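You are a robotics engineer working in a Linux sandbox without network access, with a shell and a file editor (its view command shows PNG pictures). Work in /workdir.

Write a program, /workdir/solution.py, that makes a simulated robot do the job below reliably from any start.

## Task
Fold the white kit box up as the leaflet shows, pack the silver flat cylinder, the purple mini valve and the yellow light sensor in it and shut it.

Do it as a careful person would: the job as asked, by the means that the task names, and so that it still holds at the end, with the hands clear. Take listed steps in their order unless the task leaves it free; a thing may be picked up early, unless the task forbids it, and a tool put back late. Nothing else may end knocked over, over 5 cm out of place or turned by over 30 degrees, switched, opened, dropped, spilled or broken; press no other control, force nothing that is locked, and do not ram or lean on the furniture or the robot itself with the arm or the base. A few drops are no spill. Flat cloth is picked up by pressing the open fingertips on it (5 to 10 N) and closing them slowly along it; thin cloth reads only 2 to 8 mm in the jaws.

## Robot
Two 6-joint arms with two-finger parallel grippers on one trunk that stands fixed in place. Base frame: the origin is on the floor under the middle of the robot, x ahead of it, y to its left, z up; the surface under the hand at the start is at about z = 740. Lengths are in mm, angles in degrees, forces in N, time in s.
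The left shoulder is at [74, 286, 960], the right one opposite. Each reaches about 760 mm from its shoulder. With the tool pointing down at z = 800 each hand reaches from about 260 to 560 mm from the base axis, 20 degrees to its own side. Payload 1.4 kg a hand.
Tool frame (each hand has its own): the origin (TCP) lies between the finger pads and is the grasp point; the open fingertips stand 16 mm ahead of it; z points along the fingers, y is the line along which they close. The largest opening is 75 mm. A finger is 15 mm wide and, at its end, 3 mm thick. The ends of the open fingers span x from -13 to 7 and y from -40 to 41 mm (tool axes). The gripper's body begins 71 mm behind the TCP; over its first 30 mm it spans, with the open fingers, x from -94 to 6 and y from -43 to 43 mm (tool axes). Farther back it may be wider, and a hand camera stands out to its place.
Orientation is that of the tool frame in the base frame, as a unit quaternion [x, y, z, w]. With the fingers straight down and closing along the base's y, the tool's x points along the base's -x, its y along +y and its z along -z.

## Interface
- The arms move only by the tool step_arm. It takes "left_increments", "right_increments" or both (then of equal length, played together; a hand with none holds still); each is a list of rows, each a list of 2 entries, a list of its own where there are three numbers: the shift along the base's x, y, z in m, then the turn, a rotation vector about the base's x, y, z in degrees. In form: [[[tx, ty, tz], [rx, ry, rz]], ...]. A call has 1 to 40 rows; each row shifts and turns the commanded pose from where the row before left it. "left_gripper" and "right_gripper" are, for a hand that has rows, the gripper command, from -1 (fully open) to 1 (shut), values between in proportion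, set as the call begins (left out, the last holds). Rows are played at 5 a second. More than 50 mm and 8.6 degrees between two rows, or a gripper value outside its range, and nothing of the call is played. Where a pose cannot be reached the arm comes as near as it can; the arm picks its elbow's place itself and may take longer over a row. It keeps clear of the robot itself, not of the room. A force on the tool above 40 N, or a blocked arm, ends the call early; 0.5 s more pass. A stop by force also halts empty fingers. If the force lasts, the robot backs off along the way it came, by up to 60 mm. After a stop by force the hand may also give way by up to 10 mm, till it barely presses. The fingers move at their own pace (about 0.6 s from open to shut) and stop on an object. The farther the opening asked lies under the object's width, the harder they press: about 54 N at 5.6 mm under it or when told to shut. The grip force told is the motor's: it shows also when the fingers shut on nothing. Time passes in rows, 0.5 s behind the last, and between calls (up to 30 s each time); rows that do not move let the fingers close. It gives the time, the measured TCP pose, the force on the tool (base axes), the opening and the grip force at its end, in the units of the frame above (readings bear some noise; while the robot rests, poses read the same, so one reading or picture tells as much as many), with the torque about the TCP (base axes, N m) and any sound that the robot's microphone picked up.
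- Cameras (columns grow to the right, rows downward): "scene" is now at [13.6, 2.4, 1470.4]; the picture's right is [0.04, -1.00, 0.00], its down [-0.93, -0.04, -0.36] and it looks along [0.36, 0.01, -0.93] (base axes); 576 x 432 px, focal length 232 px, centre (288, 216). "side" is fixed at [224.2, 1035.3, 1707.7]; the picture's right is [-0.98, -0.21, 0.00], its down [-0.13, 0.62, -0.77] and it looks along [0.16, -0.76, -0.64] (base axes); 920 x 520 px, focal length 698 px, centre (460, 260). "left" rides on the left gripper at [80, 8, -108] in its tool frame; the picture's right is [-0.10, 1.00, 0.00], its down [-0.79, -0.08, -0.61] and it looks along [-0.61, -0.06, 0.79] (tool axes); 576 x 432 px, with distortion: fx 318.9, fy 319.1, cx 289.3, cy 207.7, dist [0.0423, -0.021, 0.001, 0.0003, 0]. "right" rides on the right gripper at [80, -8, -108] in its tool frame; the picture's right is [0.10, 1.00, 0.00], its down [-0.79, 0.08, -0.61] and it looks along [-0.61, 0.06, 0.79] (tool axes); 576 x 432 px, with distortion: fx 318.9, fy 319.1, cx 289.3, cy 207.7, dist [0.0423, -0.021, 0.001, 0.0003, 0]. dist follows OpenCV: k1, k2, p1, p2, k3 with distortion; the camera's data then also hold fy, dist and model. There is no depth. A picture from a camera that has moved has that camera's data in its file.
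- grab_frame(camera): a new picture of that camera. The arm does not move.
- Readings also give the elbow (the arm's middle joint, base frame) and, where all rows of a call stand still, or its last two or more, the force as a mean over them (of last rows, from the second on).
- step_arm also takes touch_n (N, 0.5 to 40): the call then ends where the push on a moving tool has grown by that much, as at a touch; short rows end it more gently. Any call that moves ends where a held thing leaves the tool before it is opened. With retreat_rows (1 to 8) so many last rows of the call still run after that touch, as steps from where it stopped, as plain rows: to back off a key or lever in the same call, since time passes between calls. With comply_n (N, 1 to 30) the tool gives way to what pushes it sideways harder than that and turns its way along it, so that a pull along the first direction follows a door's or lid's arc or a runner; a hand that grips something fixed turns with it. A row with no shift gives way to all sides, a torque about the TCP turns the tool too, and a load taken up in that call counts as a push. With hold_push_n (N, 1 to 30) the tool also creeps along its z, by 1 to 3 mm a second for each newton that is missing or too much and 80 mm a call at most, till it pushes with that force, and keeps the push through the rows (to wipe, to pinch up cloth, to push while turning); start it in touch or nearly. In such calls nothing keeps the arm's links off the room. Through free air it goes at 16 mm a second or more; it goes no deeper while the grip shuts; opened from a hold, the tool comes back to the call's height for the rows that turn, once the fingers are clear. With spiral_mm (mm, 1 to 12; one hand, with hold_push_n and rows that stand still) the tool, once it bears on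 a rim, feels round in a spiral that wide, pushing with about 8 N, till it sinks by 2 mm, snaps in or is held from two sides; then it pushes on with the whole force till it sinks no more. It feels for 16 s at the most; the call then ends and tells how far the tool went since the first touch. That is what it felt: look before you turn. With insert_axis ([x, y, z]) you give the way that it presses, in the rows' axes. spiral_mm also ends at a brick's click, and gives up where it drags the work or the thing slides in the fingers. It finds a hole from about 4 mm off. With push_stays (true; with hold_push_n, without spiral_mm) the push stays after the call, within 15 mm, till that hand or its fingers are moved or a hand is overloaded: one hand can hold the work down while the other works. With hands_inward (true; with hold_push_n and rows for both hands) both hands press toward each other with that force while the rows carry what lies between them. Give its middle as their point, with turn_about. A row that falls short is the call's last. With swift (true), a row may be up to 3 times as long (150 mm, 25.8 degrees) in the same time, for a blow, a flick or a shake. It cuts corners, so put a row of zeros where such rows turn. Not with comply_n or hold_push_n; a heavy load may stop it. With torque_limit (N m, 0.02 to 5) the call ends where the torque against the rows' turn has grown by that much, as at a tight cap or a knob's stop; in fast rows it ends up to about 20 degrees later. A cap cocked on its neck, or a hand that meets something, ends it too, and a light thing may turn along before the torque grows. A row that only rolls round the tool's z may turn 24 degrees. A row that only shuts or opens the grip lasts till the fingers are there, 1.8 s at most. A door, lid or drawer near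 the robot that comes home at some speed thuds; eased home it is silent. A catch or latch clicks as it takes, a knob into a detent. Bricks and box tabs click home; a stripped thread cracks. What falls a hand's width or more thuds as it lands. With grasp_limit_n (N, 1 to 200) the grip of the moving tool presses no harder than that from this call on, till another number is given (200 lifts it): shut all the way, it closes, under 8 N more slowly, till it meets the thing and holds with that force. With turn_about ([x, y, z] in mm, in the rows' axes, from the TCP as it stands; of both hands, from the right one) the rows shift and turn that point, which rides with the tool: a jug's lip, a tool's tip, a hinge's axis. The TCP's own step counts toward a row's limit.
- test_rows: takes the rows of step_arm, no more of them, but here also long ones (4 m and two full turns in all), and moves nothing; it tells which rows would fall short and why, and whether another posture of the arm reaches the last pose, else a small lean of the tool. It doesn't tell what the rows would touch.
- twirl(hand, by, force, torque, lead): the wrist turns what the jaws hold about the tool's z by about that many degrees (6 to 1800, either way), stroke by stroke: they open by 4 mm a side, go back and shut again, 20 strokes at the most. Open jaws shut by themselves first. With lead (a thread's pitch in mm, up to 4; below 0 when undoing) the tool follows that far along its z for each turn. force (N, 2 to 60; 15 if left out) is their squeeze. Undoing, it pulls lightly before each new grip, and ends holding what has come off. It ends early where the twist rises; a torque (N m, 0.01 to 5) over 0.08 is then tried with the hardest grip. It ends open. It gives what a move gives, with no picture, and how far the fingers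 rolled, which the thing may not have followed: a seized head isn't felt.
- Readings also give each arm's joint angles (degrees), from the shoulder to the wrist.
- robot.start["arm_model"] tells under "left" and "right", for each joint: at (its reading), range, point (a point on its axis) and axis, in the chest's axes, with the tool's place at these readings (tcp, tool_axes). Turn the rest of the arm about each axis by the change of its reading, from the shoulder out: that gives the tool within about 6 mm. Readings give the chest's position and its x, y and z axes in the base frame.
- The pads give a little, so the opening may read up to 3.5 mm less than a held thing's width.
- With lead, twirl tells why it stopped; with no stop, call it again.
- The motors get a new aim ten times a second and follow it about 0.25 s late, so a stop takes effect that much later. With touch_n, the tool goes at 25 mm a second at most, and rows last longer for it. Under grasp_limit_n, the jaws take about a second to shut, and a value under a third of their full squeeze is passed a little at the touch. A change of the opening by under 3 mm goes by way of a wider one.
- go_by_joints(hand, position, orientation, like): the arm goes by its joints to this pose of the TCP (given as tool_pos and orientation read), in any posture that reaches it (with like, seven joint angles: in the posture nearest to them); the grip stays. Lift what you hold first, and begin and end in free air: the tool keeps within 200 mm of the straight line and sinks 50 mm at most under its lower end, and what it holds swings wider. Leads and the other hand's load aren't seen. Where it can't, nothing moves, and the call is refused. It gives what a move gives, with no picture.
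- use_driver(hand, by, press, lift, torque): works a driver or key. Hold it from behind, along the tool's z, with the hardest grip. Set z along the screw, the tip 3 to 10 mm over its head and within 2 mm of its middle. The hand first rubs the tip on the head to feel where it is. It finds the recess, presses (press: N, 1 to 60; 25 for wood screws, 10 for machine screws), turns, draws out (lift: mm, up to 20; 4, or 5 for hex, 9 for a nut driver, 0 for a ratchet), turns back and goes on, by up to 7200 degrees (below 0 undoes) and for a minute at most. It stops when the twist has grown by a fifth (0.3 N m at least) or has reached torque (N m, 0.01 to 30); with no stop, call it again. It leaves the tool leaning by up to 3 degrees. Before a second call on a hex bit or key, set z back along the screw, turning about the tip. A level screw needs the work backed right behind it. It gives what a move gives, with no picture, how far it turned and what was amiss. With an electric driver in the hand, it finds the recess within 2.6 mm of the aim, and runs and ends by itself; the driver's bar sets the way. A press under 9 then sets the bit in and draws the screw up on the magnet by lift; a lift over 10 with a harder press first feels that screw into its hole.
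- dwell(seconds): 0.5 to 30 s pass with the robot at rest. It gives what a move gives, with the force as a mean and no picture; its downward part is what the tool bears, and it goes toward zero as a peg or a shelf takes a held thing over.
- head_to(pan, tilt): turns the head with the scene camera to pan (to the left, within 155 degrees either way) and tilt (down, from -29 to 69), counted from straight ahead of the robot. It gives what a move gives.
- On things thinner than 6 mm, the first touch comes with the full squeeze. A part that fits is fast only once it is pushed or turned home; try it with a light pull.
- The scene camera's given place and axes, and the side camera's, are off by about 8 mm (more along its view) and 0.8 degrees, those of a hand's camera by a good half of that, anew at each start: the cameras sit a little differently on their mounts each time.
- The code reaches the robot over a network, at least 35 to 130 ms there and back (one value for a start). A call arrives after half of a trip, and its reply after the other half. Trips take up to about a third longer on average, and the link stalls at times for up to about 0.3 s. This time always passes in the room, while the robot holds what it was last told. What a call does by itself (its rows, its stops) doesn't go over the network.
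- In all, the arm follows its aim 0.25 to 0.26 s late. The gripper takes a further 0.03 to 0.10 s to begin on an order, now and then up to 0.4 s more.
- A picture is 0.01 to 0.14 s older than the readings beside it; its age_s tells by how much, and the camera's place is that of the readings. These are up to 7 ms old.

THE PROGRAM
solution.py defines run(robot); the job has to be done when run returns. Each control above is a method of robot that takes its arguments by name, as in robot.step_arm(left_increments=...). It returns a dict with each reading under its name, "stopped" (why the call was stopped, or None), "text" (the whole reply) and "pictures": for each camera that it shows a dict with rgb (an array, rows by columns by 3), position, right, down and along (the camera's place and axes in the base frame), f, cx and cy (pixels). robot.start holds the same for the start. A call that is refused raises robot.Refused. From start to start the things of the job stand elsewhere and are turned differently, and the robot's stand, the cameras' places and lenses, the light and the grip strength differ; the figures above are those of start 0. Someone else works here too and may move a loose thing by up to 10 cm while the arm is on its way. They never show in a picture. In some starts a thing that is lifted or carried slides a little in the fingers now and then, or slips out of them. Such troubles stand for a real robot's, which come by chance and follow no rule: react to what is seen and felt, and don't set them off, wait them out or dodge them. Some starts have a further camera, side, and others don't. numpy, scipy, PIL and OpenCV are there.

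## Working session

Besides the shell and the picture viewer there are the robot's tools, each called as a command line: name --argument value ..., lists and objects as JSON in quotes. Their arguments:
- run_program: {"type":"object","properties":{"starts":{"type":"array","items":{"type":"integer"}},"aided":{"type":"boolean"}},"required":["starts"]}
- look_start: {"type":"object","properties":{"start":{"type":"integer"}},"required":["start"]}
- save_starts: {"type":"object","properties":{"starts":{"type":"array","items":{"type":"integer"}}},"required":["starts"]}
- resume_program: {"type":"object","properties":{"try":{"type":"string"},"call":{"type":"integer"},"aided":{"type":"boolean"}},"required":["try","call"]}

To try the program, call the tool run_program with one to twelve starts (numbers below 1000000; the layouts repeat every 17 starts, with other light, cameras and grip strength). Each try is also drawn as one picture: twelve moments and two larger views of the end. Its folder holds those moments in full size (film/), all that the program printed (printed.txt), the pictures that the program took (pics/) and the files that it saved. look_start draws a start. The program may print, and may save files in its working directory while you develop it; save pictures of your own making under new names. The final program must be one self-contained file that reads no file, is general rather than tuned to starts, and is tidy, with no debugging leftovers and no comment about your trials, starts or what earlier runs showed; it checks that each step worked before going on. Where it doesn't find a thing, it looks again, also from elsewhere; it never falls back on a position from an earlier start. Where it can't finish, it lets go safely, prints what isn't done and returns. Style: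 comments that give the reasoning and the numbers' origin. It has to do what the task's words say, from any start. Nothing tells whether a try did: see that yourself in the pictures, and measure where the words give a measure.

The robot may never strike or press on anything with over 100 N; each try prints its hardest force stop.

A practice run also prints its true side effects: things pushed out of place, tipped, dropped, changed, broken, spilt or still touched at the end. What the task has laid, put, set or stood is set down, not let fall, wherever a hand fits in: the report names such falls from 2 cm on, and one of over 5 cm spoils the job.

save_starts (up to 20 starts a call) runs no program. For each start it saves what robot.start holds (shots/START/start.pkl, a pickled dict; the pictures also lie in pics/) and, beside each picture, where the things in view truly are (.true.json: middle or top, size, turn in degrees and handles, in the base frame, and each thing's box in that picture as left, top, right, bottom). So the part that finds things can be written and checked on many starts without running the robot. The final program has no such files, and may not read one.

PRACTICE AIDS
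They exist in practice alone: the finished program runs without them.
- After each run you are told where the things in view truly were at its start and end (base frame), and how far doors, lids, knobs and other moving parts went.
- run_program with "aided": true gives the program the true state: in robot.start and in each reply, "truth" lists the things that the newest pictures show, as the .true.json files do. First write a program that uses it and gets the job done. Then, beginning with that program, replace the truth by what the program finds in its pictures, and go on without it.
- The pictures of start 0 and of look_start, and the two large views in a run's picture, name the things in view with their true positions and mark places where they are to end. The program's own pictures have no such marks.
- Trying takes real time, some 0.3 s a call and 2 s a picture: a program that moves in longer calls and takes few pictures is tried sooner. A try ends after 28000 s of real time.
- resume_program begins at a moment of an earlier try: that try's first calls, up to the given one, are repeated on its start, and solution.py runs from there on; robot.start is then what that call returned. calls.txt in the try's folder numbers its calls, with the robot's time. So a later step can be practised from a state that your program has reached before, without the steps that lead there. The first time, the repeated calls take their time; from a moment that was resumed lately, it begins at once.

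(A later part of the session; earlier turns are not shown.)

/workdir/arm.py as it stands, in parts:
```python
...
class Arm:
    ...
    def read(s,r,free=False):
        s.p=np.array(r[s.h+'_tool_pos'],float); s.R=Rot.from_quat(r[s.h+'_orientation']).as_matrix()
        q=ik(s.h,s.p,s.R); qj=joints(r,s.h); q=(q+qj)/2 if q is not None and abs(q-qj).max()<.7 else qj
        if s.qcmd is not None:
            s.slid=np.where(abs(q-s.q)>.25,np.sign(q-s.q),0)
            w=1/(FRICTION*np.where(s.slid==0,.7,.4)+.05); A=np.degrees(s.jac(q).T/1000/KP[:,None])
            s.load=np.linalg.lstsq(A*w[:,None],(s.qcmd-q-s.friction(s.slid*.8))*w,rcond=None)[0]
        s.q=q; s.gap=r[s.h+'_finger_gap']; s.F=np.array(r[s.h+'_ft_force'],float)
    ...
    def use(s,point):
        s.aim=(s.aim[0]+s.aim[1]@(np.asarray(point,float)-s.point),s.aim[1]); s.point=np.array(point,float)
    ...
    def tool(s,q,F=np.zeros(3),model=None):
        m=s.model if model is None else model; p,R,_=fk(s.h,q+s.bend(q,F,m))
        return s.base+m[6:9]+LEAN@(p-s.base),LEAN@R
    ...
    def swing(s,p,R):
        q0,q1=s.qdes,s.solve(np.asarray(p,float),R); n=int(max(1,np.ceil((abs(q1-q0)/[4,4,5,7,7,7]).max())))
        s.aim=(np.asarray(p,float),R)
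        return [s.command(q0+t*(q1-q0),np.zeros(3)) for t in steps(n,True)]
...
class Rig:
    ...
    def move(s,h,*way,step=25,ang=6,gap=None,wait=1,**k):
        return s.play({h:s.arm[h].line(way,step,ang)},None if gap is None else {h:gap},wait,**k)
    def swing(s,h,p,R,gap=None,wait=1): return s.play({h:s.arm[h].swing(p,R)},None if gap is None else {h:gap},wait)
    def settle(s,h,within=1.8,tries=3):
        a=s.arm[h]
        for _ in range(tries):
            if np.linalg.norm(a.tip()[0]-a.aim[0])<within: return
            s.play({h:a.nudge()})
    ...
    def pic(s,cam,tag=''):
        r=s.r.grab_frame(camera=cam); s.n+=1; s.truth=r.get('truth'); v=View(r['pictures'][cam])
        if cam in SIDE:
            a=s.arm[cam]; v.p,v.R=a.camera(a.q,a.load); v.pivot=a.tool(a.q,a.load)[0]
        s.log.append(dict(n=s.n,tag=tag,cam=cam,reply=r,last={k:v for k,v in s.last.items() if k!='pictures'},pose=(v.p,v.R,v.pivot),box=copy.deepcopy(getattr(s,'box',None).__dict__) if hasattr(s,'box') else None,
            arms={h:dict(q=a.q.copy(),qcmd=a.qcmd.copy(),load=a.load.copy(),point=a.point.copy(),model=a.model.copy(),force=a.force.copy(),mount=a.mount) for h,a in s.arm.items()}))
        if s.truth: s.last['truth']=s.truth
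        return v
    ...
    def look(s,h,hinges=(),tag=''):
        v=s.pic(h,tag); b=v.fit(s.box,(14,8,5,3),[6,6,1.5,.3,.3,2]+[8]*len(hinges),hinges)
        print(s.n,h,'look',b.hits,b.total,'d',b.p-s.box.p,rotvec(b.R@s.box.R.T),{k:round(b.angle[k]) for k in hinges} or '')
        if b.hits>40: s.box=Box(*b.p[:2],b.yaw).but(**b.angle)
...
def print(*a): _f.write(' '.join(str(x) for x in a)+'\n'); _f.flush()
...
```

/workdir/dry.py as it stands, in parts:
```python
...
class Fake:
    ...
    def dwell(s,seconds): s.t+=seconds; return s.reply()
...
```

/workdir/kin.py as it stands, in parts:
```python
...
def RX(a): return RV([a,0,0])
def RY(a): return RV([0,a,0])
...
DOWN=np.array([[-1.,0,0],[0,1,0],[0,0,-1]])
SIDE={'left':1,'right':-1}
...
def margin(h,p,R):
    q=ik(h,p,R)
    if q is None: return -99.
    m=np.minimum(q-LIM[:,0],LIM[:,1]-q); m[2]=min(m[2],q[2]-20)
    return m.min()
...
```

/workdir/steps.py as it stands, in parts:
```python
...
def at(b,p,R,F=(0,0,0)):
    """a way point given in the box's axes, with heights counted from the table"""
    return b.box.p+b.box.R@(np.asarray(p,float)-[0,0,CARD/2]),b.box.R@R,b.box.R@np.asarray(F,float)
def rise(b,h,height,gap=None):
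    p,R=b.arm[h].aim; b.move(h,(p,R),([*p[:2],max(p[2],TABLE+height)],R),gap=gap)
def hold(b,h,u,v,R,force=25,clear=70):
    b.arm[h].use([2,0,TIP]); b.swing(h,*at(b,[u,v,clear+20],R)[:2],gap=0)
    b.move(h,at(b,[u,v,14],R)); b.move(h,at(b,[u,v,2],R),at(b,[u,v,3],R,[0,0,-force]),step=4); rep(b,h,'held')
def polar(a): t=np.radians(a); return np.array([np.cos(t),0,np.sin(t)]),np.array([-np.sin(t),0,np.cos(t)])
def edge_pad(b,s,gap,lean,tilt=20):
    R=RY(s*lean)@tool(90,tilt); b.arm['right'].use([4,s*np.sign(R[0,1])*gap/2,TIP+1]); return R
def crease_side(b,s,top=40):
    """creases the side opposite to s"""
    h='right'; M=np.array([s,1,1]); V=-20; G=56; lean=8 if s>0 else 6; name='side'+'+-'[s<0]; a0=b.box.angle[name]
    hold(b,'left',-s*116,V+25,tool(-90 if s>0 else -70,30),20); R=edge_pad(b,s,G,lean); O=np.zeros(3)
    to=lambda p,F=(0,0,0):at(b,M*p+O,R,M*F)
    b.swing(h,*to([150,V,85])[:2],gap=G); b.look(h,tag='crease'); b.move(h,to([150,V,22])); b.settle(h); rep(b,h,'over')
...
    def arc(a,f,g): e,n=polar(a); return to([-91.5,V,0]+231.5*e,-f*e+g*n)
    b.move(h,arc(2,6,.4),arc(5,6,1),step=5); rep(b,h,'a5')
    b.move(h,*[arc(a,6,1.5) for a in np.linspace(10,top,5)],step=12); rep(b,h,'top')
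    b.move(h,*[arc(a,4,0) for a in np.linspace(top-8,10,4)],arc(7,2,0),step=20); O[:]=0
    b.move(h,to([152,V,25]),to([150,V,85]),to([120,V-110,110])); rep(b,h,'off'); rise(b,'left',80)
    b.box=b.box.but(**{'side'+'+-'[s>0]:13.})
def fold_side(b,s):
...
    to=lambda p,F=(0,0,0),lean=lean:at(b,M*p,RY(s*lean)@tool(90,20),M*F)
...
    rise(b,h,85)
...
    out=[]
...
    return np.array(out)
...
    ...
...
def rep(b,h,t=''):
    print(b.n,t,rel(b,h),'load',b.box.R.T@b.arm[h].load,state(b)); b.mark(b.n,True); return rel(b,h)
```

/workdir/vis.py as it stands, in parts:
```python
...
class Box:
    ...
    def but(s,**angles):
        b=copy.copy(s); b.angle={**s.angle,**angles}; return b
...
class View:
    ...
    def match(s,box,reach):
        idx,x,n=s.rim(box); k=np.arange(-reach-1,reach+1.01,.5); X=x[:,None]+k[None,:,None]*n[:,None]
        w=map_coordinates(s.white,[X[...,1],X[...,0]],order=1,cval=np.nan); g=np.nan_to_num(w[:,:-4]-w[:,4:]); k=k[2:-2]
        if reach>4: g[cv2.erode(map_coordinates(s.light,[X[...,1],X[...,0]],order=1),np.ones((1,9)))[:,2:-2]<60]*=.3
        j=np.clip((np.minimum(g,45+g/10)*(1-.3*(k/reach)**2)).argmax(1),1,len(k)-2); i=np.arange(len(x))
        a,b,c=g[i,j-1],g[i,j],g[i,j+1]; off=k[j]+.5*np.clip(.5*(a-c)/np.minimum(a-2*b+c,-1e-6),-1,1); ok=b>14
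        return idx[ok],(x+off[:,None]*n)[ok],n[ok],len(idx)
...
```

```bash
cd /workdir && ./lg
```

```text
110 over [-145.3 -47.7 20.5] load [0.3 0.2 -0.9] box [371, -81, 741] 3.0 bear+=-13 bear-=1 side+=79 side-=38 wing-=1
111 a50 [-114.3 -40.3 33.1] load [4.3 0.1 -1.6] box [371, -81, 741] 3.0 bear+=-13 bear-=1 side+=79 side-=58 wing-=1
114 insist [-115.5 -47.4 27.6] load [2.7 -1.6 -2.2] box [371, -81, 741] 3.0 bear+=-13 bear-=1 side+=79 side-=56 wing-=1
115 a60 [-106.7 -48. 31.8] load [3.5 1.2 -0.7] box [371, -81, 741] 3.0 bear+=-13 bear-=1 side+=79 side-=67 wing-=1
117 insist [-111.3 -41.5 32.4] load [1.3 0.8 5.1] box [371, -81, 741] 3.0 bear+=-13 bear-=1 side+=79 side-=63 wing-=1
118 a70 [-99.5 -42.2 36.8] load [3.8 -0. -0.2] box [371, -81, 741] 3.0 bear+=-13 bear-=1 side+=79 side-=77 wing-=1
120 insist [-103.8 -45.2 36.4] load [1.8 -1.1 -1.2] box [371, -81, 741] 3.0 bear+=-13 bear-=1 side+=79 side-=71 wing-=1
121 a80 [-94.8 -45.5 38.6] load [3.4 0.3 1.1] box [371, -81, 741] 3.0 bear+=-13 bear-=1 side+=79 side-=82 wing-=1
122 insist [-96.3 -45.3 38.3] load [2.3 0.5 1.5] box [371, -81, 741] 3.0 bear+=-12 bear-=1 side+=79 side-=81 wing-=1
123 a90 [-90.2 -45.2 39.3] load [4.1 0.2 -0.6] box [371, -81, 741] 3.0 bear+=-12 bear-=1 side+=79 side-=88 wing-=1
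123 insist [-90.2 -45.2 39.3] load [4.1 0.2 -0.6] box [371, -81, 741] 3.0 bear+=-12 bear-=1 side+=79 side-=88 wing-=1
124 a110 [-76.7 -44.9 37. ] load [3.4 -0. -1.5] box [371, -81, 741] 3.0 bear+=-12 bear-=1 fear+=-12 side+=79 side-=109
124 insist [-76.7 -44.9 37. ] load [3.4 -0. -1.5] box [371, -81, 741] 3.0 bear+=-12 bear-=1 fear+=-12 side+=79 side-=109
125 a130 [-65.1 -44.6 30.7] load [2.4 -0. -2.8] box [371, -81, 741] 3.0 bear+=-12 fear+=-12 side+=79 side-=129
125 insist [-65.1 -44.6 30.7] load [2.4 -0. -2.8] box [371, -81, 741] 3.0 bear+=-12 fear+=-12 side+=79 side-=129
126 in [-58.9 -44.4 25.9] load [7.7 1.5 -19.1] box [371, -81, 741] 3.0 bear+=-12 bear-=-11 fear+=-12 fear-=-11 side+=79 side-=141
127 held 1 [-57.8 -44. 25.1] load [6.7 0.8 -15.4] box [371, -81, 741] 3.0 bear+=-12 bear-=-18 fear+=-12 fear-=-18 side+=79 side-=143
128 back [-112.1 -46.2 39. ] load [0.9 0.7 -7.3] box [371, -81, 741] 3.0 bear+=-12 bear-=-4 fear-=-4 side+=79 side-=78 wing-=1
129 in [-59.1 -44. 25. ] load [6. 0.7 -11. ] box [372, -81, 741] 3.0 bear+=-12 bear-=-14 fear+=-12 fear-=-14 side+=79 side-=142
130 held 10 [-57.9 -43.5 24.6] load [6.6 1. -15.9] box [372, -81, 741] 3.0 bear+=-12 bear-=-20 fear+=-12 fear-=-20 side+=79 side-=143
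131 back [-111.1 -46. 39.5] load [0.9 0.9 -7.5] box [372, -81, 741] 3.0 bear+=-12 bear-=-7 fear-=-7 side+=79 side-=85 wing-=1
132 in [-57.8 -44.4 25. ] load [5.5 0.5 -9.9] box [372, -82, 741] 3.0 bear+=-12 bear-=-17 fear+=-12 fear-=-17 side+=79 side-=142
133 held 20 [-56.5 -44.5 23.8] load [4.9 0.3 -9.1] box [372, -82, 741] 3.0 bear+=-12 bear-=-24 fear+=-12 fear-=-24 side+=79 side-=145
134 back [-110.7 -47.5 38.6] load [0.7 0.9 -7.1] box [372, -82, 741] 3.0 bear+=-12 bear-=-10 fear-=-10 side+=79 side-=86 wing-=1
135 in [-57.7 -45.1 23.9] load [5.2 0.4 -8.9] box [372, -82, 741] 3.0 bear+=-12 bear-=-20 fear+=-12 fear-=-20 side+=79 side-=143
136 held 30 [-55.8 -45.4 23.2] load [4.7 0.2 -8.5] box [373, -82, 741] 3.0 bear+=-12 bear-=-25 fear+=-12 fear-=-25 side+=79 side-=145
137 back [-110.2 -46.7 39.5] load [1. 1.2 -9.2] box [373, -82, 741] 3.0 bear+=-12 bear-=-11 fear-=-11 side+=79 side-=86 wing-=1
140 over [114.5 -47.7 46.3] load [0.3 0.8 -3.5] box [373, -82, 741] 3.0 bear+=-12 bear-=-11 fear+=-12 side+=70 side-=86 wing-=1
141 a80 [73.5 -46.9 44.7] load [-1.1 0.6 -3.5] box [373, -82, 741] 3.0 bear+=-12 bear-=-11 fear+=-12 fear-=-11 side+=119 side-=86
144 insist [103.5 -39.7 43.2] load [-0.5 -0.7 -1.1] box [373, -82, 741] 3.0 bear+=-12 bear-=-11 fear+=-12 side+=84 side-=86 wing-=1
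145 a90 [75.3 -43.7 34.1] load [-2.3 -0.3 1.1] box [373, -82, 741] 3.0 bear+=-12 bear-=-11 fear+=-12 fear-=-11 side+=127 side-=86
147 insist [90.8 -42.5 38.2] load [-0.2 0.3 0.9] box [373, -82, 741] 3.0 bear+=-12 bear-=-11 fear+=-12 fear-=-11 side+=104 side-=86
148 a110 [69.2 -43.7 30.1] load [-3.2 -0.6 0.1] box [373, -82, 741] 3.0 bear+=-12 bear-=-11 fear+=-12 fear-=-11 side+=138 side-=86
151 insist [81.9 -42.7 39.1] load [-0.6 -0.1 1.5] box [373, -82, 741] 3.0 bear+=-12 bear-=-11 fear+=-12 fear-=-11 side+=116 side-=86
152 a130 [68.3 -44.1 28.5] load [-3.1 -0.4 -2.5] box [373, -82, 741] 3.0 bear+=-14 bear-=-11 fear+=-14 fear-=-11 side+=140 side-=86
152 insist [68.3 -44.1 28.5] load [-3.1 -0.4 -2.5] box [373, -82, 741] 3.0 bear+=-14 bear-=-11 fear+=-14 fear-=-11 side+=140 side-=86
153 in [64.2 -44.6 26.3] load [-5.2 0.3 -9.3] box [373, -82, 741] 3.0 bear+=-24 bear-=-11 fear+=-24 fear-=-11 side+=145 side-=86
154 held 1 [63.7 -44.5 25.8] load [-5.2 0.5 -9.9] box [373, -82, 741] 3.0 bear+=-28 bear-=-11 fear+=-28 fear-=-11 side+=147 side-=86
155 back [109.1 -44.1 38. ] load [-0.4 -0.4 0.9] box [373, -82, 741] 3.0 bear+=-12 bear-=-11 fear+=-12 side+=84 side-=86 wing-=1
156 in [64.5 -48.1 25.9] load [-5.3 0.9 -8.5] box [373, -82, 741] 3.0 bear+=-24 bear-=-11 fear+=-24 fear-=-11 side+=145 side-=86
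157 held 10 [64.1 -48.2 25.2] load [-5.5 1.2 -9.4] box [373, -82, 741] 3.0 bear+=-29 bear-=-11 fear+=-29 fear-=-11 side+=147 side-=86
158 back [109.9 -44.6 39.5] load [-0.3 -0.2 -0.3] box [373, -82, 741] 3.0 bear+=-12 bear-=-11 fear+=-12 side+=87 side-=86 wing-=1
159 in [64. -49.1 26.2] load [-5.2 1.1 -9. ] box [373, -82, 741] 3.0 bear+=-25 bear-=-11 fear+=-25 fear-=-11 side+=145 side-=86
160 held 20 [63.2 -49.2 24.9] load [-5.4 1.2 -9.8] box [373, -82, 741] 3.0 bear+=-32 bear-=-11 fear+=-32 fear-=-11 side+=148 side-=86
161 back [109.5 -44.7 37.9] load [-0.5 -0.3 0.8] box [373, -82, 741] 3.0 bear+=-15 bear-=-11 fear+=-15 side+=88 side-=86 wing-=1
162 in [63.2 -48.3 26. ] load [-5.1 0.9 -9. ] box [373, -83, 741] 3.0 bear+=-26 bear-=-11 fear+=-26 fear-=-11 side+=146 side-=86
163 held 30 [61.5 -48.3 24.7] load [-4.9 0.9 -7.8] box [372, -83, 741] 3.0 bear+=-36 bear-=-11 fear+=-36 fear-=-11 side+=148 side-=86
164 back [110.6 -45.7 38.7] load [-0.6 -0.3 0.6] box [372, -83, 741] 3.0 bear+=-18 bear-=-11 fear+=-18 side+=89 side-=86 wing-=1
```

```bash
cd /workdir
python3 - <<'P'
s=open('steps.py').read()
i=s.index('def fold_side'); j=s.index('def rep(')
new='''def fold_side(b,s):
    h='right'; M=np.array([s,1,1]); V=-45; G=56; name='side'+'+-'[s<0]; lean=8 if s>0 else 6; R=edge_pad(b,s,G,lean)
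    to=lambda p,F=(0,0,0),lean=lean:at(b,M*p,RY(s*lean)@tool(90,20),M*F)
    b.swing(h,*to([149,V,85])[:2],gap=G); b.look(h,[name],tag='side'); b.move(h,to([149,V,22])); b.settle(h); rep(b,h,'over')
    b.move(h,to([148,V,1]),step=5); b.move(h,to([138,V,1],[-1,0,0]),to([138,V,2],[-5,0,0]),step=4); rep(b,h,'push')
    def edge(a,f,g): e,n=polar(a); return to([91.5,V,1.5-8]+48.5*e-1.5*n,-f*e+g*n)
    def arc(a,r,g,lean=lean): e,n=polar(a); return to([91.5,V,1.5]+r*e-1.5*n,g*n,lean)
    for tag,way in (('a45',[edge(20,4,2),edge(32,3,4),edge(45,2,4.5)]),('a90',[edge(60,1,4.5),edge(75,0,4.5),edge(90,0,4.2)]),
                    ('a145',[arc(110,39,4),arc(130,38,4.5,12),arc(145,38,9,15)])):
        b.move(h,*way,step=6); b.box=b.box.but(**{name:int(tag[1:])}); rep(b,h,tag)
    b.dwell(20); rep(b,h,'held')
    b.move(h,arc(120,42,2,12),arc(95,42,0),arc(70,46,0),step=10); b.box=b.box.but(**{name:87,'fear'+name[-1]:-12,'bear'+name[-1]:-12}); rep(b,h,'back')
    rise(b,h,85)
def finger_section(R,depth):
    """corners of the shut fingers' outline, level, at this height above their tip"""
    out=[]
    for x,z in ((6.5,0),(-5,-.88)):
        for y in (1,-1):
            start,along=R@[x-2,3*y,0],R@[z,.32*y,-1]; out.append(start+along*(depth-start[2])/along[2])
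    return np.array(out)
def fold_ear(b,h,s,peak=158):
    t=SIDE[h]; name=('fear' if t<0 else 'bear')+'+-'[s<0]; side='side'+name[-1]; R=tool(-90*t,20); b.arm[h].use([2,0,TIP]); Z=33; r=38 if t<0 else 34
    outline=finger_section(R,48-Z); e0=b.box.angle[name]; M=np.array([s,t,1])
    def to(e,f=0,off=0,z=Z):
        d,n=M*[-np.sin(np.radians(e)),np.cos(np.radians(e)),0],M*[np.cos(np.radians(e)),np.sin(np.radians(e)),0]
        hinge=M*[91.5+45*np.cos(np.radians(b.box.angle[side])),78.3,z]
        return at(b,hinge+r*d+n*(1.5+off-(outline@n).min()),R,-f*n)
    b.swing(h,*to(e0,0,10,100)[:2],gap=0); b.look(h,[name,side],tag=name); b.move(h,to(e0,0,10)); rep(b,h,'beside')
    b.move(h,to(e0),*[to(e,1.2) for e in range(10,91,20)],step=8); b.box=b.box.but(**{name:90}); rep(b,h,'e90')
    b.move(h,*[to(e,1.3) for e in np.linspace(105,peak,4)],step=6); b.box=b.box.but(**{name:peak}); rep(b,h,'peak')
    b.move(h,*[to(e,.5) for e in np.linspace(peak-20,90,3)],to(70,0,3),step=10); b.box=b.box.but(**{name:83}); rep(b,h,'back')
    rise(b,h,100)
def front_pose(angles,r=48.1):
    """(v, z) of the point r along the inner wall, and the wall's direction"""
    w=np.radians(np.cumsum(angles)); d=np.c_[0*w,-np.cos(w),np.sin(w)]
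    return np.array([0,-81.5,1.5])+[48,6.9,r]@d,d[2],np.array([0,d[2,2],-d[2,1]])
def lift_front(b):
    h='right'; G=40; U=np.array([-10,0,0]); b.arm[h].use([1,-G/2,TIP]); O=np.zeros(3)
    to=lambda p,F=(0,0,0),lean=45:at(b,U+O+p,RX(lean)@DOWN,F)
    b.swing(h,*to([0,-195,90])[:2],gap=G); b.look(h,tag='front'); b.move(h,to([0,-195,22])); b.settle(h); rep(b,h,'over')
    b.move(h,to([0,-194,1]),to([0,-194,2],[0,0,-4]),step=5); rep(b,h,'down')
    b.move(h,to([0,-184,2],[0,3,-3]),to([0,-184,2],[0,8,-2]),step=4); O[:]=(rep(b,h,'push')-U-[0,-184.5,0])*[1,1,0]
    def arc(w,f,g): p,d,n=front_pose([w,0,0]); return to(p,-f*d+g*n)
    b.move(h,arc(4,8,.5),arc(10,8,1.5),step=5); rep(b,h,'w10')
    b.move(h,arc(20,8,2),arc(30,7,2),arc(45,6,2),step=8); rep(b,h,'w45')
    b.move(h,arc(35,3,1),arc(22,1,0),step=10); O[:]=0; b.move(h,to([0,-195,35])); b.box=b.box.but(front=14); rep(b,h,'off')
def raise_front(b):
    h='right'; G=40; U=np.array([-10,0,0]); b.arm[h].use([1,-G/2,TIP])
    def edge(w,lean,g,off=0):
        p,d,n=front_pose(w); R=RX(lean)@DOWN; return at(b,U+p-1.5*n+R@[0,-off,11],R,g*n)
    def face(w,lean,g):
        p,d,n=front_pose(w,37); return at(b,U+p-1.5*n,RX(lean)@DOWN,g*n)
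    w0=b.box.angle['front']; b.move(h,edge([w0,0,0],40,0,8),step=8); rep(b,h,'under')
    b.move(h,edge([w0,0,0],40,0),edge([30,6,6],32,2),edge([45,7,7],25,2),edge([60,7,7],18,2),step=8); b.box=b.box.but(front=60); rep(b,h,'w60')
    b.move(h,edge([75,7,7],10,2),face([90,7,7],10,2.2),step=8); b.box=b.box.but(front=90); rep(b,h,'w90')
    b.move(h,face([90,20,14],10,3.5),face([90,35,25],10,4),face([90,50,40],10,4.5),step=6); b.box=b.box.but(top=50,inner=40); rep(b,h,'t90')
    b.dwell(5); rep(b,h,'held')
    b.move(h,face([90,35,25],10,2),face([80,25,20],10,1),face([60,20,15],10,0),face([40,15,10],10,0),step=12); b.box=b.box.but(front=52,top=24,inner=18); rep(b,h,'back')
    rise(b,h,115)
def roll_front(b):
    h='right'; G=55; U=np.array([-10,0,0]); b.arm[h].use([1,G/2,TIP]); w0=[b.box.angle[k] for k in('front','top','inner')]
    def face(w,lean,g,off=0,up=0):
        p,d,n=front_pose(w,37); return at(b,U+p-(1.5+off+5*abs(n[1]))*n+[0,0,up],RX(lean)@DOWN,g*n)
    b.move(h,face(w0,10,0,12,35),gap=G); b.move(h,face(w0,10,0,10)); rep(b,h,'behind')
    b.move(h,face(w0,10,0),face([72,30,22],10,1),face([90,36,28],8,2),step=8); b.box=b.box.but(front=90); rep(b,h,'w90')
    b.move(h,face([90,45,35],4,3.5),face([90,55,45],0,4.5),step=6); b.box=b.box.but(top=55,inner=45); rep(b,h,'level')
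    for g,z in ((46,38),(36,25),(22,17),(0,15)):
        b.arm[h].use([1,-max(g,10)/2,TIP]); b.move(h,at(b,U+[0,-83,z],DOWN,[0,3,-4 if g>30 else 0]),gap=g,step=4,wait=3,grasp_limit_n=30); b.box=b.box.but(top=90,inner=60); rep(b,h,f'g{g} {b.arm[h].gap}')
    b.box=b.box.but(top=90,inner=90); b.move(h,at(b,U+[0,-83,15],DOWN),gap=30,wait=3); rep(b,h,'open'); rise(b,h,100); rep(b,h,'up')
'''
s=s[:i]+new+s[j:]
s=s.replace("""    b.move(h,to([148,V,-1]),to([148,V,0],[0,0,-4]),step=5); rep(b,h,'down')
    b.move(h,to([139,V,0],[-3,0,-3]),to([139,V,0],[-6,0,-2]),step=4); O[:]=(rep(b,h,'push')-M*[140,V,0])*[1,1,0]
""","""    down=np.array([0,0,-1.*(a0<6)]); b.move(h,to([148,V,2]+3*down),to([148,V,2]+2*down,4*down),step=5); rep(b,h,'down')
    b.move(h,to([139,V,2]+2*down,[-3,0,0]+3*down),to([139,V,2]+2*down,[-6,0,0]+2*down),step=4); O[:]=(rep(b,h,'push')-M*[140,V,0])*[1,1,0]
""").replace("G=50; lean=8 if s>0 else 4; name","G=56; lean=8 if s>0 else 6; name")
open('steps.py','w').write(s)
P
cat > e.py <<'E'
def main(b):
    b.pic('side'); rise(b,'left',80)
    crease_side(b,1); crease_side(b,-1); b.pic('side')
    hold(b,'left',-15,45,RX(-30)@DOWN)
    fold_side(b,1); fold_side(b,-1); b.pic('side')
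    for s in(-1,1): fold_ear(b,'right',s)
    rise(b,'left',100); b.swing('left',*at(b,[0,200,130],tool(-90,20))[:2]); b.pic('side')
    hold(b,'right',-15,-40,RX(30)@DOWN,20)
    for s in(1,-1): fold_ear(b,'left',s)
    rise(b,'right',100); b.swing('right',*at(b,[0,-190,130],RX(30)@DOWN)[:2]); b.pic('side')
    hold(b,'left',-15,35,RX(-30)@DOWN)
    lift_front(b); raise_front(b); b.pic('side'); roll_front(b); b.pic('side'); b.pic('right')
E
./mk 028 held; python3 dry.py 360 -78 0 | grep -E '!|:|END|time'
```

```text
over         joint  21  arms  40  hands 132  plate   9! table  22  far 478 
down         joint  29  arms  89  hands 128  plate   9! table  22  far 478 
off          joint  30  arms  55  hands 121  plate  10! table  22  far 478 
over         joint  25  arms  64  hands  60  plate  10! table  18  far 434 
push         joint  25  arms  99  hands  51  plate  10! table  18  far 427 
held         joint  35  arms  91  hands  83  plate  62  table  18  far 427  r:finger/fear+
beside       joint  18  arms 131  hands  87  plate  67  table  18  far 470  r:finger/fear+
e90          joint  33  arms  93  hands  72  plate  67  table  18  far 427  r:finger/fear+
peak         joint  39  arms  67  hands  38  plate  67  table  18  far 427  r:finger/fear+
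back         joint  41  arms  70  hands  85  plate  67  table  18  far 427  r:finger/fear+
beside       joint  30  arms  98  hands 113  plate  39  table  18  far 427  r:finger/fear+
e90          joint  51  arms  96  hands  73  plate  49  table  18  far 427  r:finger/fear+
peak         joint  55  arms  57  hands  44  plate  67  table  18  far 427  r:finger/fear+
back         joint  55  arms  68  hands  87  plate  67  table  18  far 427  r:finger/fear+
held         joint  27  arms  75  hands  79  plate  62  table  18  far 427  l:finger/bear+ r:finger/fear+
over         joint  30  arms 249  hands 203  plate  62  table  18  far 430  l:finger/bear+
down         joint  44  arms 247  hands 198  plate  62  table  11  far 440  l:finger/bear+
push         joint  39  arms 217  hands 188  plate  62  table  11  far 440  l:finger/bear+
w10          joint  38  arms 214  hands 190  plate  62  table  18  far 431  l:finger/bear+
w45          joint  38  arms 199  hands 165  plate  62  table  18  far 427  l:finger/bear+
off          joint  40  arms 208  hands 188  plate  62  table  18  far 427  l:finger/bear+
under        joint  44  arms 230  hands 184  plate  62  table  18  far 432  l:finger/bear+
w60          joint  44  arms 145  hands 120  plate  62  table  18  far 427  l:finger/bear+
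w90          joint  41  arms  90  hands  72  plate  62  table  18  far 427  l:finger/bear+
t90          joint  42  arms  56  hands  32  plate  62  table  18  far 427  l:finger/bear+
back         joint  41  arms  63  hands 133  plate  62  table  18  far 427  l:finger/bear+
behind       joint  34  arms 158  hands 140  plate  62  table  18  far 427  l:finger/bear+
w90          joint  43  arms 103  hands  78  plate  62  table  18  far 427  l:finger/bear+
level        joint  43  arms  93  hands  54  plate  62  table  18  far 427  l:finger/bear+
g46 46.0     joint  46  arms  62  hands  49  plate  62  table  18  far 427  l:finger/bear+
g36 36.0     joint  50  arms  67  hands  58  plate  62  table  18  far 427  l:finger/bear+ r:finger/front r:finger/top
g22 22.0     joint  52  arms  75  hands  70  plate  62  table  18  far 427  l:finger/bear+ r:finger/front r:finger/top
g0 0.0       joint  53  arms  82  hands  76  plate  62  table  18  far 427  l:finger/bear+ r:finger/front r:finger/inner r:finger/top
open         joint  50  arms 100  hands  74  plate  62  table  18  far 427  l:finger/bear+
up           joint  33  arms  99  hands  96  plate  62  table  18  far 427  l:finger/bear+
time 321CHECKPOINT held 44
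runs/028_start9
```

```bash
cd /workdir && python3 - <<'P'
s=open('e.py').read()
s=s.replace("hold(b,'right',-15,-40,RX(30)@DOWN,20)","hold(b,'right',0,-55,tool(90,32),20)").replace("hold(b,'left',-15,35,RX(-30)@DOWN)","hold(b,'left',0,55,tool(-90,32))")
open('e.py','w').write(s)
P
./mk 028 held; python3 dry.py 360 -78 0 | tail -n +27| grep -E '!|:|END|time'
```

```text
peak         joint  39  arms  55  hands   5! plate 118  table  21  far 418 
peak         joint  47  arms  38  hands   5! plate  88  table  21  far 366 
t90          joint  42  arms  37  hands   2! plate  91  table  21  far 395 
g36 36.0     joint  50  arms  58  hands  23  plate  91  table  21  far 407  r:finger/front r:finger/top
g22 22.0     joint  52  arms  68  hands  34  plate  91  table  21  far 411  r:finger/front r:finger/top
g0 0.0       joint  53  arms  75  hands  39  plate  92  table  21  far 412  r:finger/front r:finger/inner r:finger/top
time 320CHECKPOINT held 44
runs/028_start9
```

```bash
cd /workdir && python3 - <<'P'
s=open('e.py').read()
s=s.replace("hold(b,'right',0,-55,tool(90,32),20)","hold(b,'right',0,-64,tool(90,34),15)").replace("hold(b,'left',0,55,tool(-90,32))","hold(b,'left',0,62,tool(-90,34))")
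open('e.py','w').write(s)
s=open('steps.py').read()
s=s.replace("h='right'; G=40;","h='right'; G=20;").replace("R=tool(-90*t,20); b.arm[h].use([2,0,TIP]); Z=33","R=tool(-90*t,25); b.arm[h].use([2,0,TIP]); Z=33")
open('steps.py','w').write(s)
P
./mk 028 held; python3 dry.py 360 -78 0 | tail -n +27| grep -E '!|:|END|time|peak|t90'
```

```text
peak         joint  38  arms 119  hands  54  plate  62  table  18  far 427 
peak         joint  47  arms  82  hands  50  plate  62  table  18  far 427 
peak         joint  45  arms  80  hands  16  plate 126  table  20  far 419 
peak         joint  46  arms  49  hands  16  plate  89  table  20  far 367 
t90          joint  43  arms  62  hands  18  plate  91  table  20  far 395 
g36 36.0     joint  50  arms  73  hands  33  plate  91  table  20  far 407  r:finger/front r:finger/top
g22 22.0     joint  52  arms  82  hands  44  plate  91  table  20  far 411  r:finger/front r:finger/top
g0 0.0       joint  53  arms  89  hands  50  plate  92  table  20  far 412  r:finger/front r:finger/inner r:finger/top
time 319CHECKPOINT held 44
runs/028_start9
```

resume_program --try "028_start9" --call 44 --aided true

```text
start 9: the program ran to its end; ended at 432 s after 130 calls; force stops 0; side effects: kit box is still touched; picture: runs/035_start9/film.png
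truly, at the start (base frame, mm): white kit box middle [349.0, -75.0, 741.0], turned 2.0 degrees; silver flat cylinder middle [301.0, 320.0, 749.0], turned -109.0 degrees; white kit box inside top [349.0, -74.0, 743.0], turned 2.0 degrees; purple mini valve middle [376.0, -560.0, 749.0], turned -61.0 degrees; yellow light sensor middle [538.0, -286.0, 749.0], turned 55.0 degrees; white kit box inner wall middle [354.0, -235.0, 741.0], turned to 0.0 degrees (shut 90.0, open 0.0); white kit box left back ear middle [230.0, 26.0, 741.0], turned to 0.0 degrees (shut 90.0, open 0.0); white kit box wall top middle [353.0, -209.0, 741.0], turned to -0.0 degrees (shut 90.0, open 0.0); white kit box front wall middle [352.0, -181.0, 741.0], turned to -0.0 degrees (shut 90.0, open 0.0); white kit box back wall middle [346.0, 30.0, 741.0], turned to -0.0 degrees (shut 90.0, open 0.0); white kit box left lid wing middle [237.0, 131.0, 741.0], turned to 0.0 degrees (shut 90.0, open 0.0); white kit box left side middle [233.0, -79.0, 741.0], turned to 0.0 degrees (shut 90.0, open 0.0); white kit box left front ear middle [237.0, -186.0, 741.0], turned to -0.0 degrees (shut 90.0, open 0.0); white kit box lid middle [343.0, 131.0, 741.0], turned to 0.0 degrees (shut 90.0, open 0.0); white kit box right front ear middle [468.0, -179.0, 741.0], turned to -0.0 degrees (shut 90.0, open 0.0); white kit box right back ear middle [461.0, 33.0, 741.0], turned to 0.0 degrees (shut 90.0, open 0.0)
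truly, at the end (base frame, mm): white kit box middle [371.0, -82.0, 741.0], turned 2.0 degrees; silver flat cylinder middle [301.0, 320.0, 749.0], turned -109.0 degrees; white kit box inside top [370.0, -80.0, 743.0], turned 2.0 degrees; purple mini valve middle [376.0, -560.0, 749.0], turned -61.0 degrees; yellow light sensor middle [538.0, -286.0, 749.0], turned 55.0 degrees; white kit box back wall middle [367.0, 24.0, 742.0], turned to 0.4 degrees (shut 90.0, open 0.0); white kit box left back ear middle [275.0, 20.0, 765.0], turned to 1.8 degrees (shut 90.0, open 0.0); white kit box right back ear middle [459.0, 27.0, 765.0], turned to 1.4 degrees (shut 90.0, open 0.0); white kit box front wall middle [374.0, -187.0, 742.0], turned to 1.0 degrees (shut 90.0, open 0.0); white kit box left side middle [278.0, -85.0, 766.0], turned to 87.7 degrees (shut 90.0, open 0.0); white kit box right side middle [463.0, -78.0, 766.0], turned to 86.7 degrees (shut 90.0, open 0.0); white kit box left front ear middle [282.0, -192.0, 766.0], turned to -0.0 degrees (shut 90.0, open 0.0); white kit box wall top middle [375.0, -215.0, 742.0], turned to -1.1 degrees (shut 90.0, open 0.0); white kit box lid middle [363.0, 124.0, 742.0], turned to -0.4 degrees (shut 90.0, open 0.0); white kit box inner wall middle [376.0, -242.0, 742.0], turned to -0.9 degrees (shut 90.0, open 0.0); white kit box right front ear middle [467.0, -186.0, 766.0], turned to 0.8 degrees (shut 90.0, open 0.0)
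truly, parts that move: white kit box inner wall turns from 90 (shut) to 0 (open) degrees: 0 at the start, -0.9 to 6.9 on the way, -0.9 at the end; white kit box left back ear turns from 90 (shut) to 0 (open) degrees: 0 at the start, -28.8 to 11.4 on the way, 1.8 at the end; white kit box wall top turns from 90 (shut) to 0 (open) degrees: -0 at the start, -1.1 to 7.6 on the way, -1.1 at the end; white kit box front wall turns from 90 (shut) to 0 (open) degrees: -0 at the start, -2.7 to 2.4 on the way, 1 at the end; white kit box back wall turns from 90 (shut) to 0 (open) degrees: -0 at the start, -3.7 to 11.4 on the way, 0.4 at the end; white kit box left lid wing turns from 90 (shut) to 0 (open) degrees: 0 at the start, 0 to 4.2 on the way, 1.2 at the end; white kit box left side turns from 90 (shut) to 0 (open) degrees: 0 at the start, -0.1 to 146.9 on the way, 87.7 at the end; white kit box left front ear turns from 90 (shut) to 0 (open) degrees: -0 at the start, -28.9 to 13.2 on the way, -0 at the end
```

```bash
cd /workdir && cat > lg <<'E'
#!/bin/bash
# lg [run]: the log, with the box state shown only where it changed
python3 - "$@" <<'P'
import sys,glob,re
d=sorted(glob.glob('/workdir/runs/'+(sys.argv[1] if len(sys.argv)>1 else '')+'*'))[-1]
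t=re.sub(r'\[ +','[',re.sub(' +',' ',open(d+'/log.txt').read().replace('.0,',',').replace('.0]',']')))
old={}; box=None
for l in t.split('\n'):
    m=re.match(r'(.*) (box .*?\] \S+)(.*)',l)
    if m:
        new=dict(re.findall(r'(\S+)=(\S+)',m[3])); ch=[f'{k}={v}' for k,v in new.items() if old.get(k)!=v]; old.update(new)
        l=re.sub(r'(-?\d+)\.\d*',lambda x:str(round(float(x[0]))),m[1]).replace(' ]',']').replace(' load ',' F')+(' '+m[2] if m[2]!=box else '')+' '+' '.join(ch); box=m[2]
    print(l)
P
E
./lg
```

```text
49 held [-115 10 3] F[0 0 -22] box [367, -79, 741] 2.0 
51 right look 239 294 d [0.7 0.5 0.8] [0.1 0. 0.3] 
52 over [151 -21 23] F[0 0 -1] box [368, -79, 741] 2.0 
53 down [147 -23 1] F[0 0 -4] 
54 push [139 -22 2] F[-6 0 -2] 
55 a5 [139 -23 18] F[-6 0 1] box [367, -79, 748] 2.0 back=1 side-=4
56 top [88 -24 146] F[-6 1 -2] box [348, -80, 797] 2.0 back=11 front=2 side+=6 side-=37 wing-=4
58 off [117 -130 107] F[0 0 2] box [367, -80, 751] 2.0 bear-=1 side+=1 side-=6 wing-=2
62 held [115 7 5] F[0 0 -21] box [367, -80, 742] 2.0 side-=12
64 right look 245 284 d [-0.8 -0.9 -0.5] [-0.1 0.1 -0.3] 
68 over [-149 -19 24] F[0 0 -2] box [367, -80, 741] 2.0 
69 down [-153 -25 0] F[0 0 -1] 
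70 push [-136 -22 2] F[6 0 0] 
71 a5 [-132 -22 21] F[5 0 3] box [368, -80, 745] 2.0 side+=2 side-=27
72 top [-72 -24 144] F[4 0 -2] box [385, -80, 795] 2.0 front=1 side+=35 side-=34
74 off [-119 -130 111] F[0 0 2] box [368, -80, 749] 2.0 bear+=1 side+=5 side-=16 wing+=2
79 held [-17 46 2] F[-1 0 -25] box [368, -80, 741] 2.0 side+=11 wing-=1
81 right look 241 336 d [1.1 -1. 1.4] [-0.1 0.2 0.3] {'side+': 11}
82 over [150 -46 22] F[0 0 -1] 
84 push [138 -46 2] F[-6 0 1] 
85 a45 [127 -47 24] F[-5 1 2] side+=40
86 a90 [92 -47 42] F[-4 1 0] side+=91
87 a145 [62 -47 28] F[-4 1 -6] bear+=-9 fear+=-9 side+=140
88 held [59 -47 25] F[-5 0 -7] box [368, -81, 741] 2.0 bear+=-26 fear+=-26 side+=145
89 back [108 -45 44] F[0 0 0] bear+=-12 fear+=-12 side+=87
92 right look 181 303 d [-0.1 0.2 -0.5] [0. 0.2 -0.4] {'side-': 16}
94 over [-148 -45 23] F[0 1 -4] 
96 push [-137 -46 3] F[6 0 2] side-=13
97 a45 [-123 -47 27] F[3 0 6] side-=47
98 a90 [-92 -47 40] F[4 0 2] side-=90
99 a145 [-60 -47 26] F[6 1 -12] bear-=-13 fear+=-11 fear-=-13 side-=142
100 held [-58 -47 23] F[5 0 -8] box [369, -81, 741] 2.0 bear-=-29 fear-=-29 side-=147
101 back [-105 -46 46] F[1 0 -4] bear-=-13 fear-=-14 side-=88
105 right look 119 303 d [1.1 -1.8 -0.5] [-0.1 -0.1 -0.1] {'fear-': -12, 'side-': 89}
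106 beside [-126 -114 30] F[0 1 -2] 
107 e90 [-82 -106 27] F[3 4 -4] box [369, -81, 742] 2.0 fear-=13 front=-3 inner=1 side-=107
108 peak [-93 -64 28] F[1 3 -2] box [369, -81, 741] 2.0 fear-=12 side-=98
109 back [-84 -98 34] F[2 -2 -4] box [369, -82, 742] 2.0 side-=101
112 right look 122 338 d [2. -1.3 -0.1] [0. -0. 0.7] {'fear+': -12, 'side+': 88}
113 beside [122 -110 33] F[0 0 0] box [370, -82, 741] 2.0 side-=88
114 e90 [83 -98 39] F[-3 3 -1] box [370, -82, 742] 2.0 fear+=12 front=-1 side+=103
115 peak [89 -87 41] F[0 7 -5] box [370, -82, 741] 2.0 fear+=7 side+=96
116 back [81 -100 39] F[-2 -1 -1] fear+=6 side+=106
123 held [-4 -66 6] F[0 1 -19] fear+=1 side+=87
125 left look 107 242 d [-0.8 2.3 0.7] [-0.1 0.1 0.2] {'bear+': -12, 'side+': 87}
126 beside [123 107 34] F[0 -1 -1] wing+=1
127 e90 [81 92 36] F[-2 -2 0] box [370, -82, 742] 2.0 back=-3 bear+=13 lid=2 side+=110
128 peak [90 51 38] F[-1 -1 0] box [370, -82, 741] 2.0 bear+=1 side+=100
129 back [80 94 39] F[-2 2 0] box [369, -82, 742] 3.0 bear+=3 side+=112
132 left look 66 255 d [2.4 1.7 -0.7] [-0.1 0.1 -0.2] {'bear-': -12, 'side-': 90}
133 beside [-124 108 30] F[0 0 1] box [369, -81, 741] 3.0 side+=87
134 e90 [-85 99 27] F[3 -2 -2] box [369, -81, 743] 3.0 back=-4 bear-=11 lid=3 side-=113
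135 peak [-93 60 27] F[2 -2 -2] box [369, -81, 741] 3.0 bear-=2 side-=106
136 back [-77 95 35] F[2 1 0] box [370, -81, 741] 2.0 side-=122
143 held [-2 65 3] F[0 0 -26] bear+=2 side-=88
145 right look 115 316 d [-2.9 -2.3 -0.9] [-0.1 -0. -0.5] 
148 over [-8 -196 22] F[0 0 0] 
149 down [-8 -196 2] F[0 1 -5] 
150 push [-9 -183 3] F[0 8 -2] 
151 w10 [-9 -181 18] F[0 8 1] front=2 inner=7 top=8
152 w45 [-13 -135 78] F[0 1 -2] front=1 top=-1
154 off [-10 -196 34] F[0 0 0] 
155 under [-12 -182 10] F[0 1 -2] 
156 w60 [-11 -109 87] F[0 -1 3] 
157 w90 [-11 -63 92] F[0 0 0] 
158 t90 [-13 -46 44] F[0 0 -1] 
159 held [-12 -46 44] F[-1 1 -6] 
160 back [-12 -141 69] F[0 1 -4] 
164 behind [-12 -128 82] F[0 0 1] 
165 w90 [-12 -45 70] F[0 0 -1] box [370, -82, 741] 2.0 bear+=1
166 level [-13 -50 38] F[0 0 0] 
167 g46 46 [-6 -65 30] F[0 0 1] 
168 g36 36 [-8 -67 17] F[0 0 1] 
169 g22 22 [-9 -67 13] F[0 0 2] 
170 g0 0 [-9 -67 12] F[0 0 0] 
171 open [-13 -84 10] F[0 0 3] 
172 up [-12 -84 99] F[0 0 2] box [371, -82, 741] 2.0 
```

```bash
cd /workdir
python3 - <<'P'
s=open('steps.py').read()
i=s.index('def finger_section'); j=s.index('def front_pose')
new='''def fold_ear(b,h,s,peak=150):
    t=SIDE[h]; name=('fear' if t<0 else 'bear')+'+-'[s<0]; side='side'+name[-1]; b.arm[h].use([0,0,TIP]); Z=35; r=42 if s>0 else 36
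    e0=b.box.angle[name]; M=np.array([s,t,1])
    def to(e,z=Z,turn=None):
        d=lambda e:M*[-np.sin(np.radians(e)),np.cos(np.radians(e)),0]
        wide=-s*d(e if turn is None else turn); hinge=M*[91.5+40*np.cos(np.radians(b.box.angle[side])),78.3,z]
        return at(b,hinge+r*d(e),tool(np.degrees(np.arctan2(wide[1],wide[0]))))
    def fits(e): p,R,_=to(e0,95,e); return margin(h,p-R@[0,0,TIP],R)>10
    e1=next(e for e in np.arange(e0,60,3) if fits(e))
    b.swing(h,*to(e0,95,e1)[:2],gap=36); b.look(h,[name,side],tag=name); e0=b.box.angle[name]; b.move(h,to(e0,62,e1)); b.settle(h); b.move(h,to(e0,Z,e1),step=10); rep(b,h,f'astride {e1:.0f}')
    b.move(h,to(e1),gap=0,wait=4,grasp_limit_n=20); rep(b,h,f'pinch {b.arm[h].gap}')
    b.move(h,*[to(e) for e in np.linspace(e1,90,8)[1:]],ang=7); b.box=b.box.but(**{name:90}); rep(b,h,'e90')
    b.move(h,*[to(e) for e in np.linspace(90,peak,6)[1:]],ang=7); b.box=b.box.but(**{name:peak}); rep(b,h,'peak')
    b.dwell(6)
    b.move(h,*[to(e) for e in np.linspace(peak,85,6)[1:]],ang=7); b.box=b.box.but(**{name:85}); rep(b,h,'back')
    b.move(h,to(85),gap=25,wait=3); rise(b,h,100); rep(b,h,'up')
'''
s=s[:i]+new+s[j:]
open('steps.py','w').write(s)
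P
cat > e.py <<'E'
def main(b):
    b.pic('side'); rise(b,'right',95); b.swing('right',*at(b,[-60,-170,120],tool(30,10))[:2]); rise(b,'left',80)
    hold(b,'left',-30,105,RX(-25)@DOWN,15)
    for s in(-1,1): fold_ear(b,'right',s)
    rise(b,'left',100); b.swing('left',*at(b,[0,200,130],tool(-30,10))[:2]); b.pic('side')
    hold(b,'right',-30,-108,RX(25)@DOWN,15)
    for s in(1,-1): fold_ear(b,'left',s)
    rise(b,'right',100); b.swing('right',*at(b,[0,-190,130],RX(30)@DOWN)[:2]); b.pic('side')
    hold(b,'left',0,62,tool(-90,34))
    lift_front(b); raise_front(b); b.pic('side'); roll_front(b); b.pic('side'); b.pic('right')
E
./mk 035 101; python3 dry.py 360 -78 0 | head -36
```

```text
held         joint  36  arms 109  hands  89  plate  62  table  18  far 429 
astride 0    joint   9  arms 178  hands 134  plate  49  table  20  far 409 
pinch 0.0    joint  11  arms 174  hands 132  plate  62  table  20  far 409 
e90          joint  17  arms 137  hands 140  plate  48  table  20  far 409 
peak         joint  50  arms  63  hands  47  plate  47  table  20  far 409 
back         joint  50  arms  68  hands 144  plate  46  table  20  far 409 
up           joint  37  arms 153  hands 143  plate  49  table  20  far 409 
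astride -12  joint  27  arms 125  hands 120  plate  62  table  20  far 467 
pinch 0.0    joint  37  arms 139  hands 121  plate  62  table  20  far 449 
e90          joint  38  arms 116  hands 140  plate  62  table  20  far 463 
peak         joint  37  arms  86  hands  65  plate  62  table  20  far 458 
back         joint  38  arms  96  hands 142  plate  62  table  20  far 465 
up           joint  26  arms 146  hands 141  plate  62  table  20  far 467 
held         joint  26  arms 128  hands 140  plate  64  table  20  far 434 
astride -12  joint   2! arms 131  hands 123  plate  64  table  20  far 467 
pinch 0.0    joint  16  arms 131  hands 124  plate  64  table  20  far 449 
e90          joint  14  arms 138  hands 143  plate  64  table  20  far 463 
peak         joint  15  arms  95  hands  68  plate  64  table  20  far 458 
back         joint  14  arms 107  hands 145  plate  64  table  20  far 465 
up           joint  -0! arms 148  hands 144  plate  64  table  20  far 467 
astride 30   joint   3! arms 157  hands 163  plate  31  table  20  far 409 
pinch 0.0    joint  21  arms 199  hands 151  plate  49  table  20  far 409 
e90          joint  27  arms 126  hands 143  plate  50  table  20  far 409 
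peak         joint  29  arms  49  hands  50  plate  55  table  20  far 409 
back         joint  29  arms  56  hands 147  plate  60  table  20  far 409 
up           joint  23  arms 137  hands 146  plate  60  table  20  far 409 
held         joint  23  arms 117  hands 146  plate  66  table  20  far 378 
over         joint  29  arms 243  hands 193  plate  87  table  20  far 430 
down         joint  44  arms 241  hands 218  plate  86  table  11  far 440 
push         joint  40  arms 215  hands 209  plate  87  table  11  far 440 
w10          joint  38  arms 211  hands 200  plate  85  table  20  far 431 
w45          joint  38  arms 195  hands 155  plate  85  table  20  far 404 
off          joint  40  arms 205  hands 186  plate  92  table  20  far 424 
under        joint  43  arms 226  hands 200  plate  86  table  20  far 432 
w60          joint  44  arms 144  hands 111  plate  92  table  20  far 384 
w90          joint  41  arms  90  hands  60  plate 121  table  20  far 377 runs/035_start9
```

```bash
cd /workdir && sed -i 's/tool(np.degrees(np.arctan2(wide\[1\],wide\[0\]))))/tool(np.degrees(np.arctan2(wide[1],wide[0])),15*(s>0)))/' steps.py && ./mk 035 101; python3 dry.py 360 -78 0 | grep -E '!|:|END|time'
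```

```text
g36 36.0     joint  50  arms  73  hands  33  plate  91  table  20  far 407  r:finger/front r:finger/top
g22 22.0     joint  52  arms  82  hands  44  plate  91  table  20  far 411  r:finger/front r:finger/top
g0 0.0       joint  53  arms  89  hands  50  plate  92  table  20  far 412  r:finger/front r:finger/inner r:finger/top
time 217runs/035_start9
```

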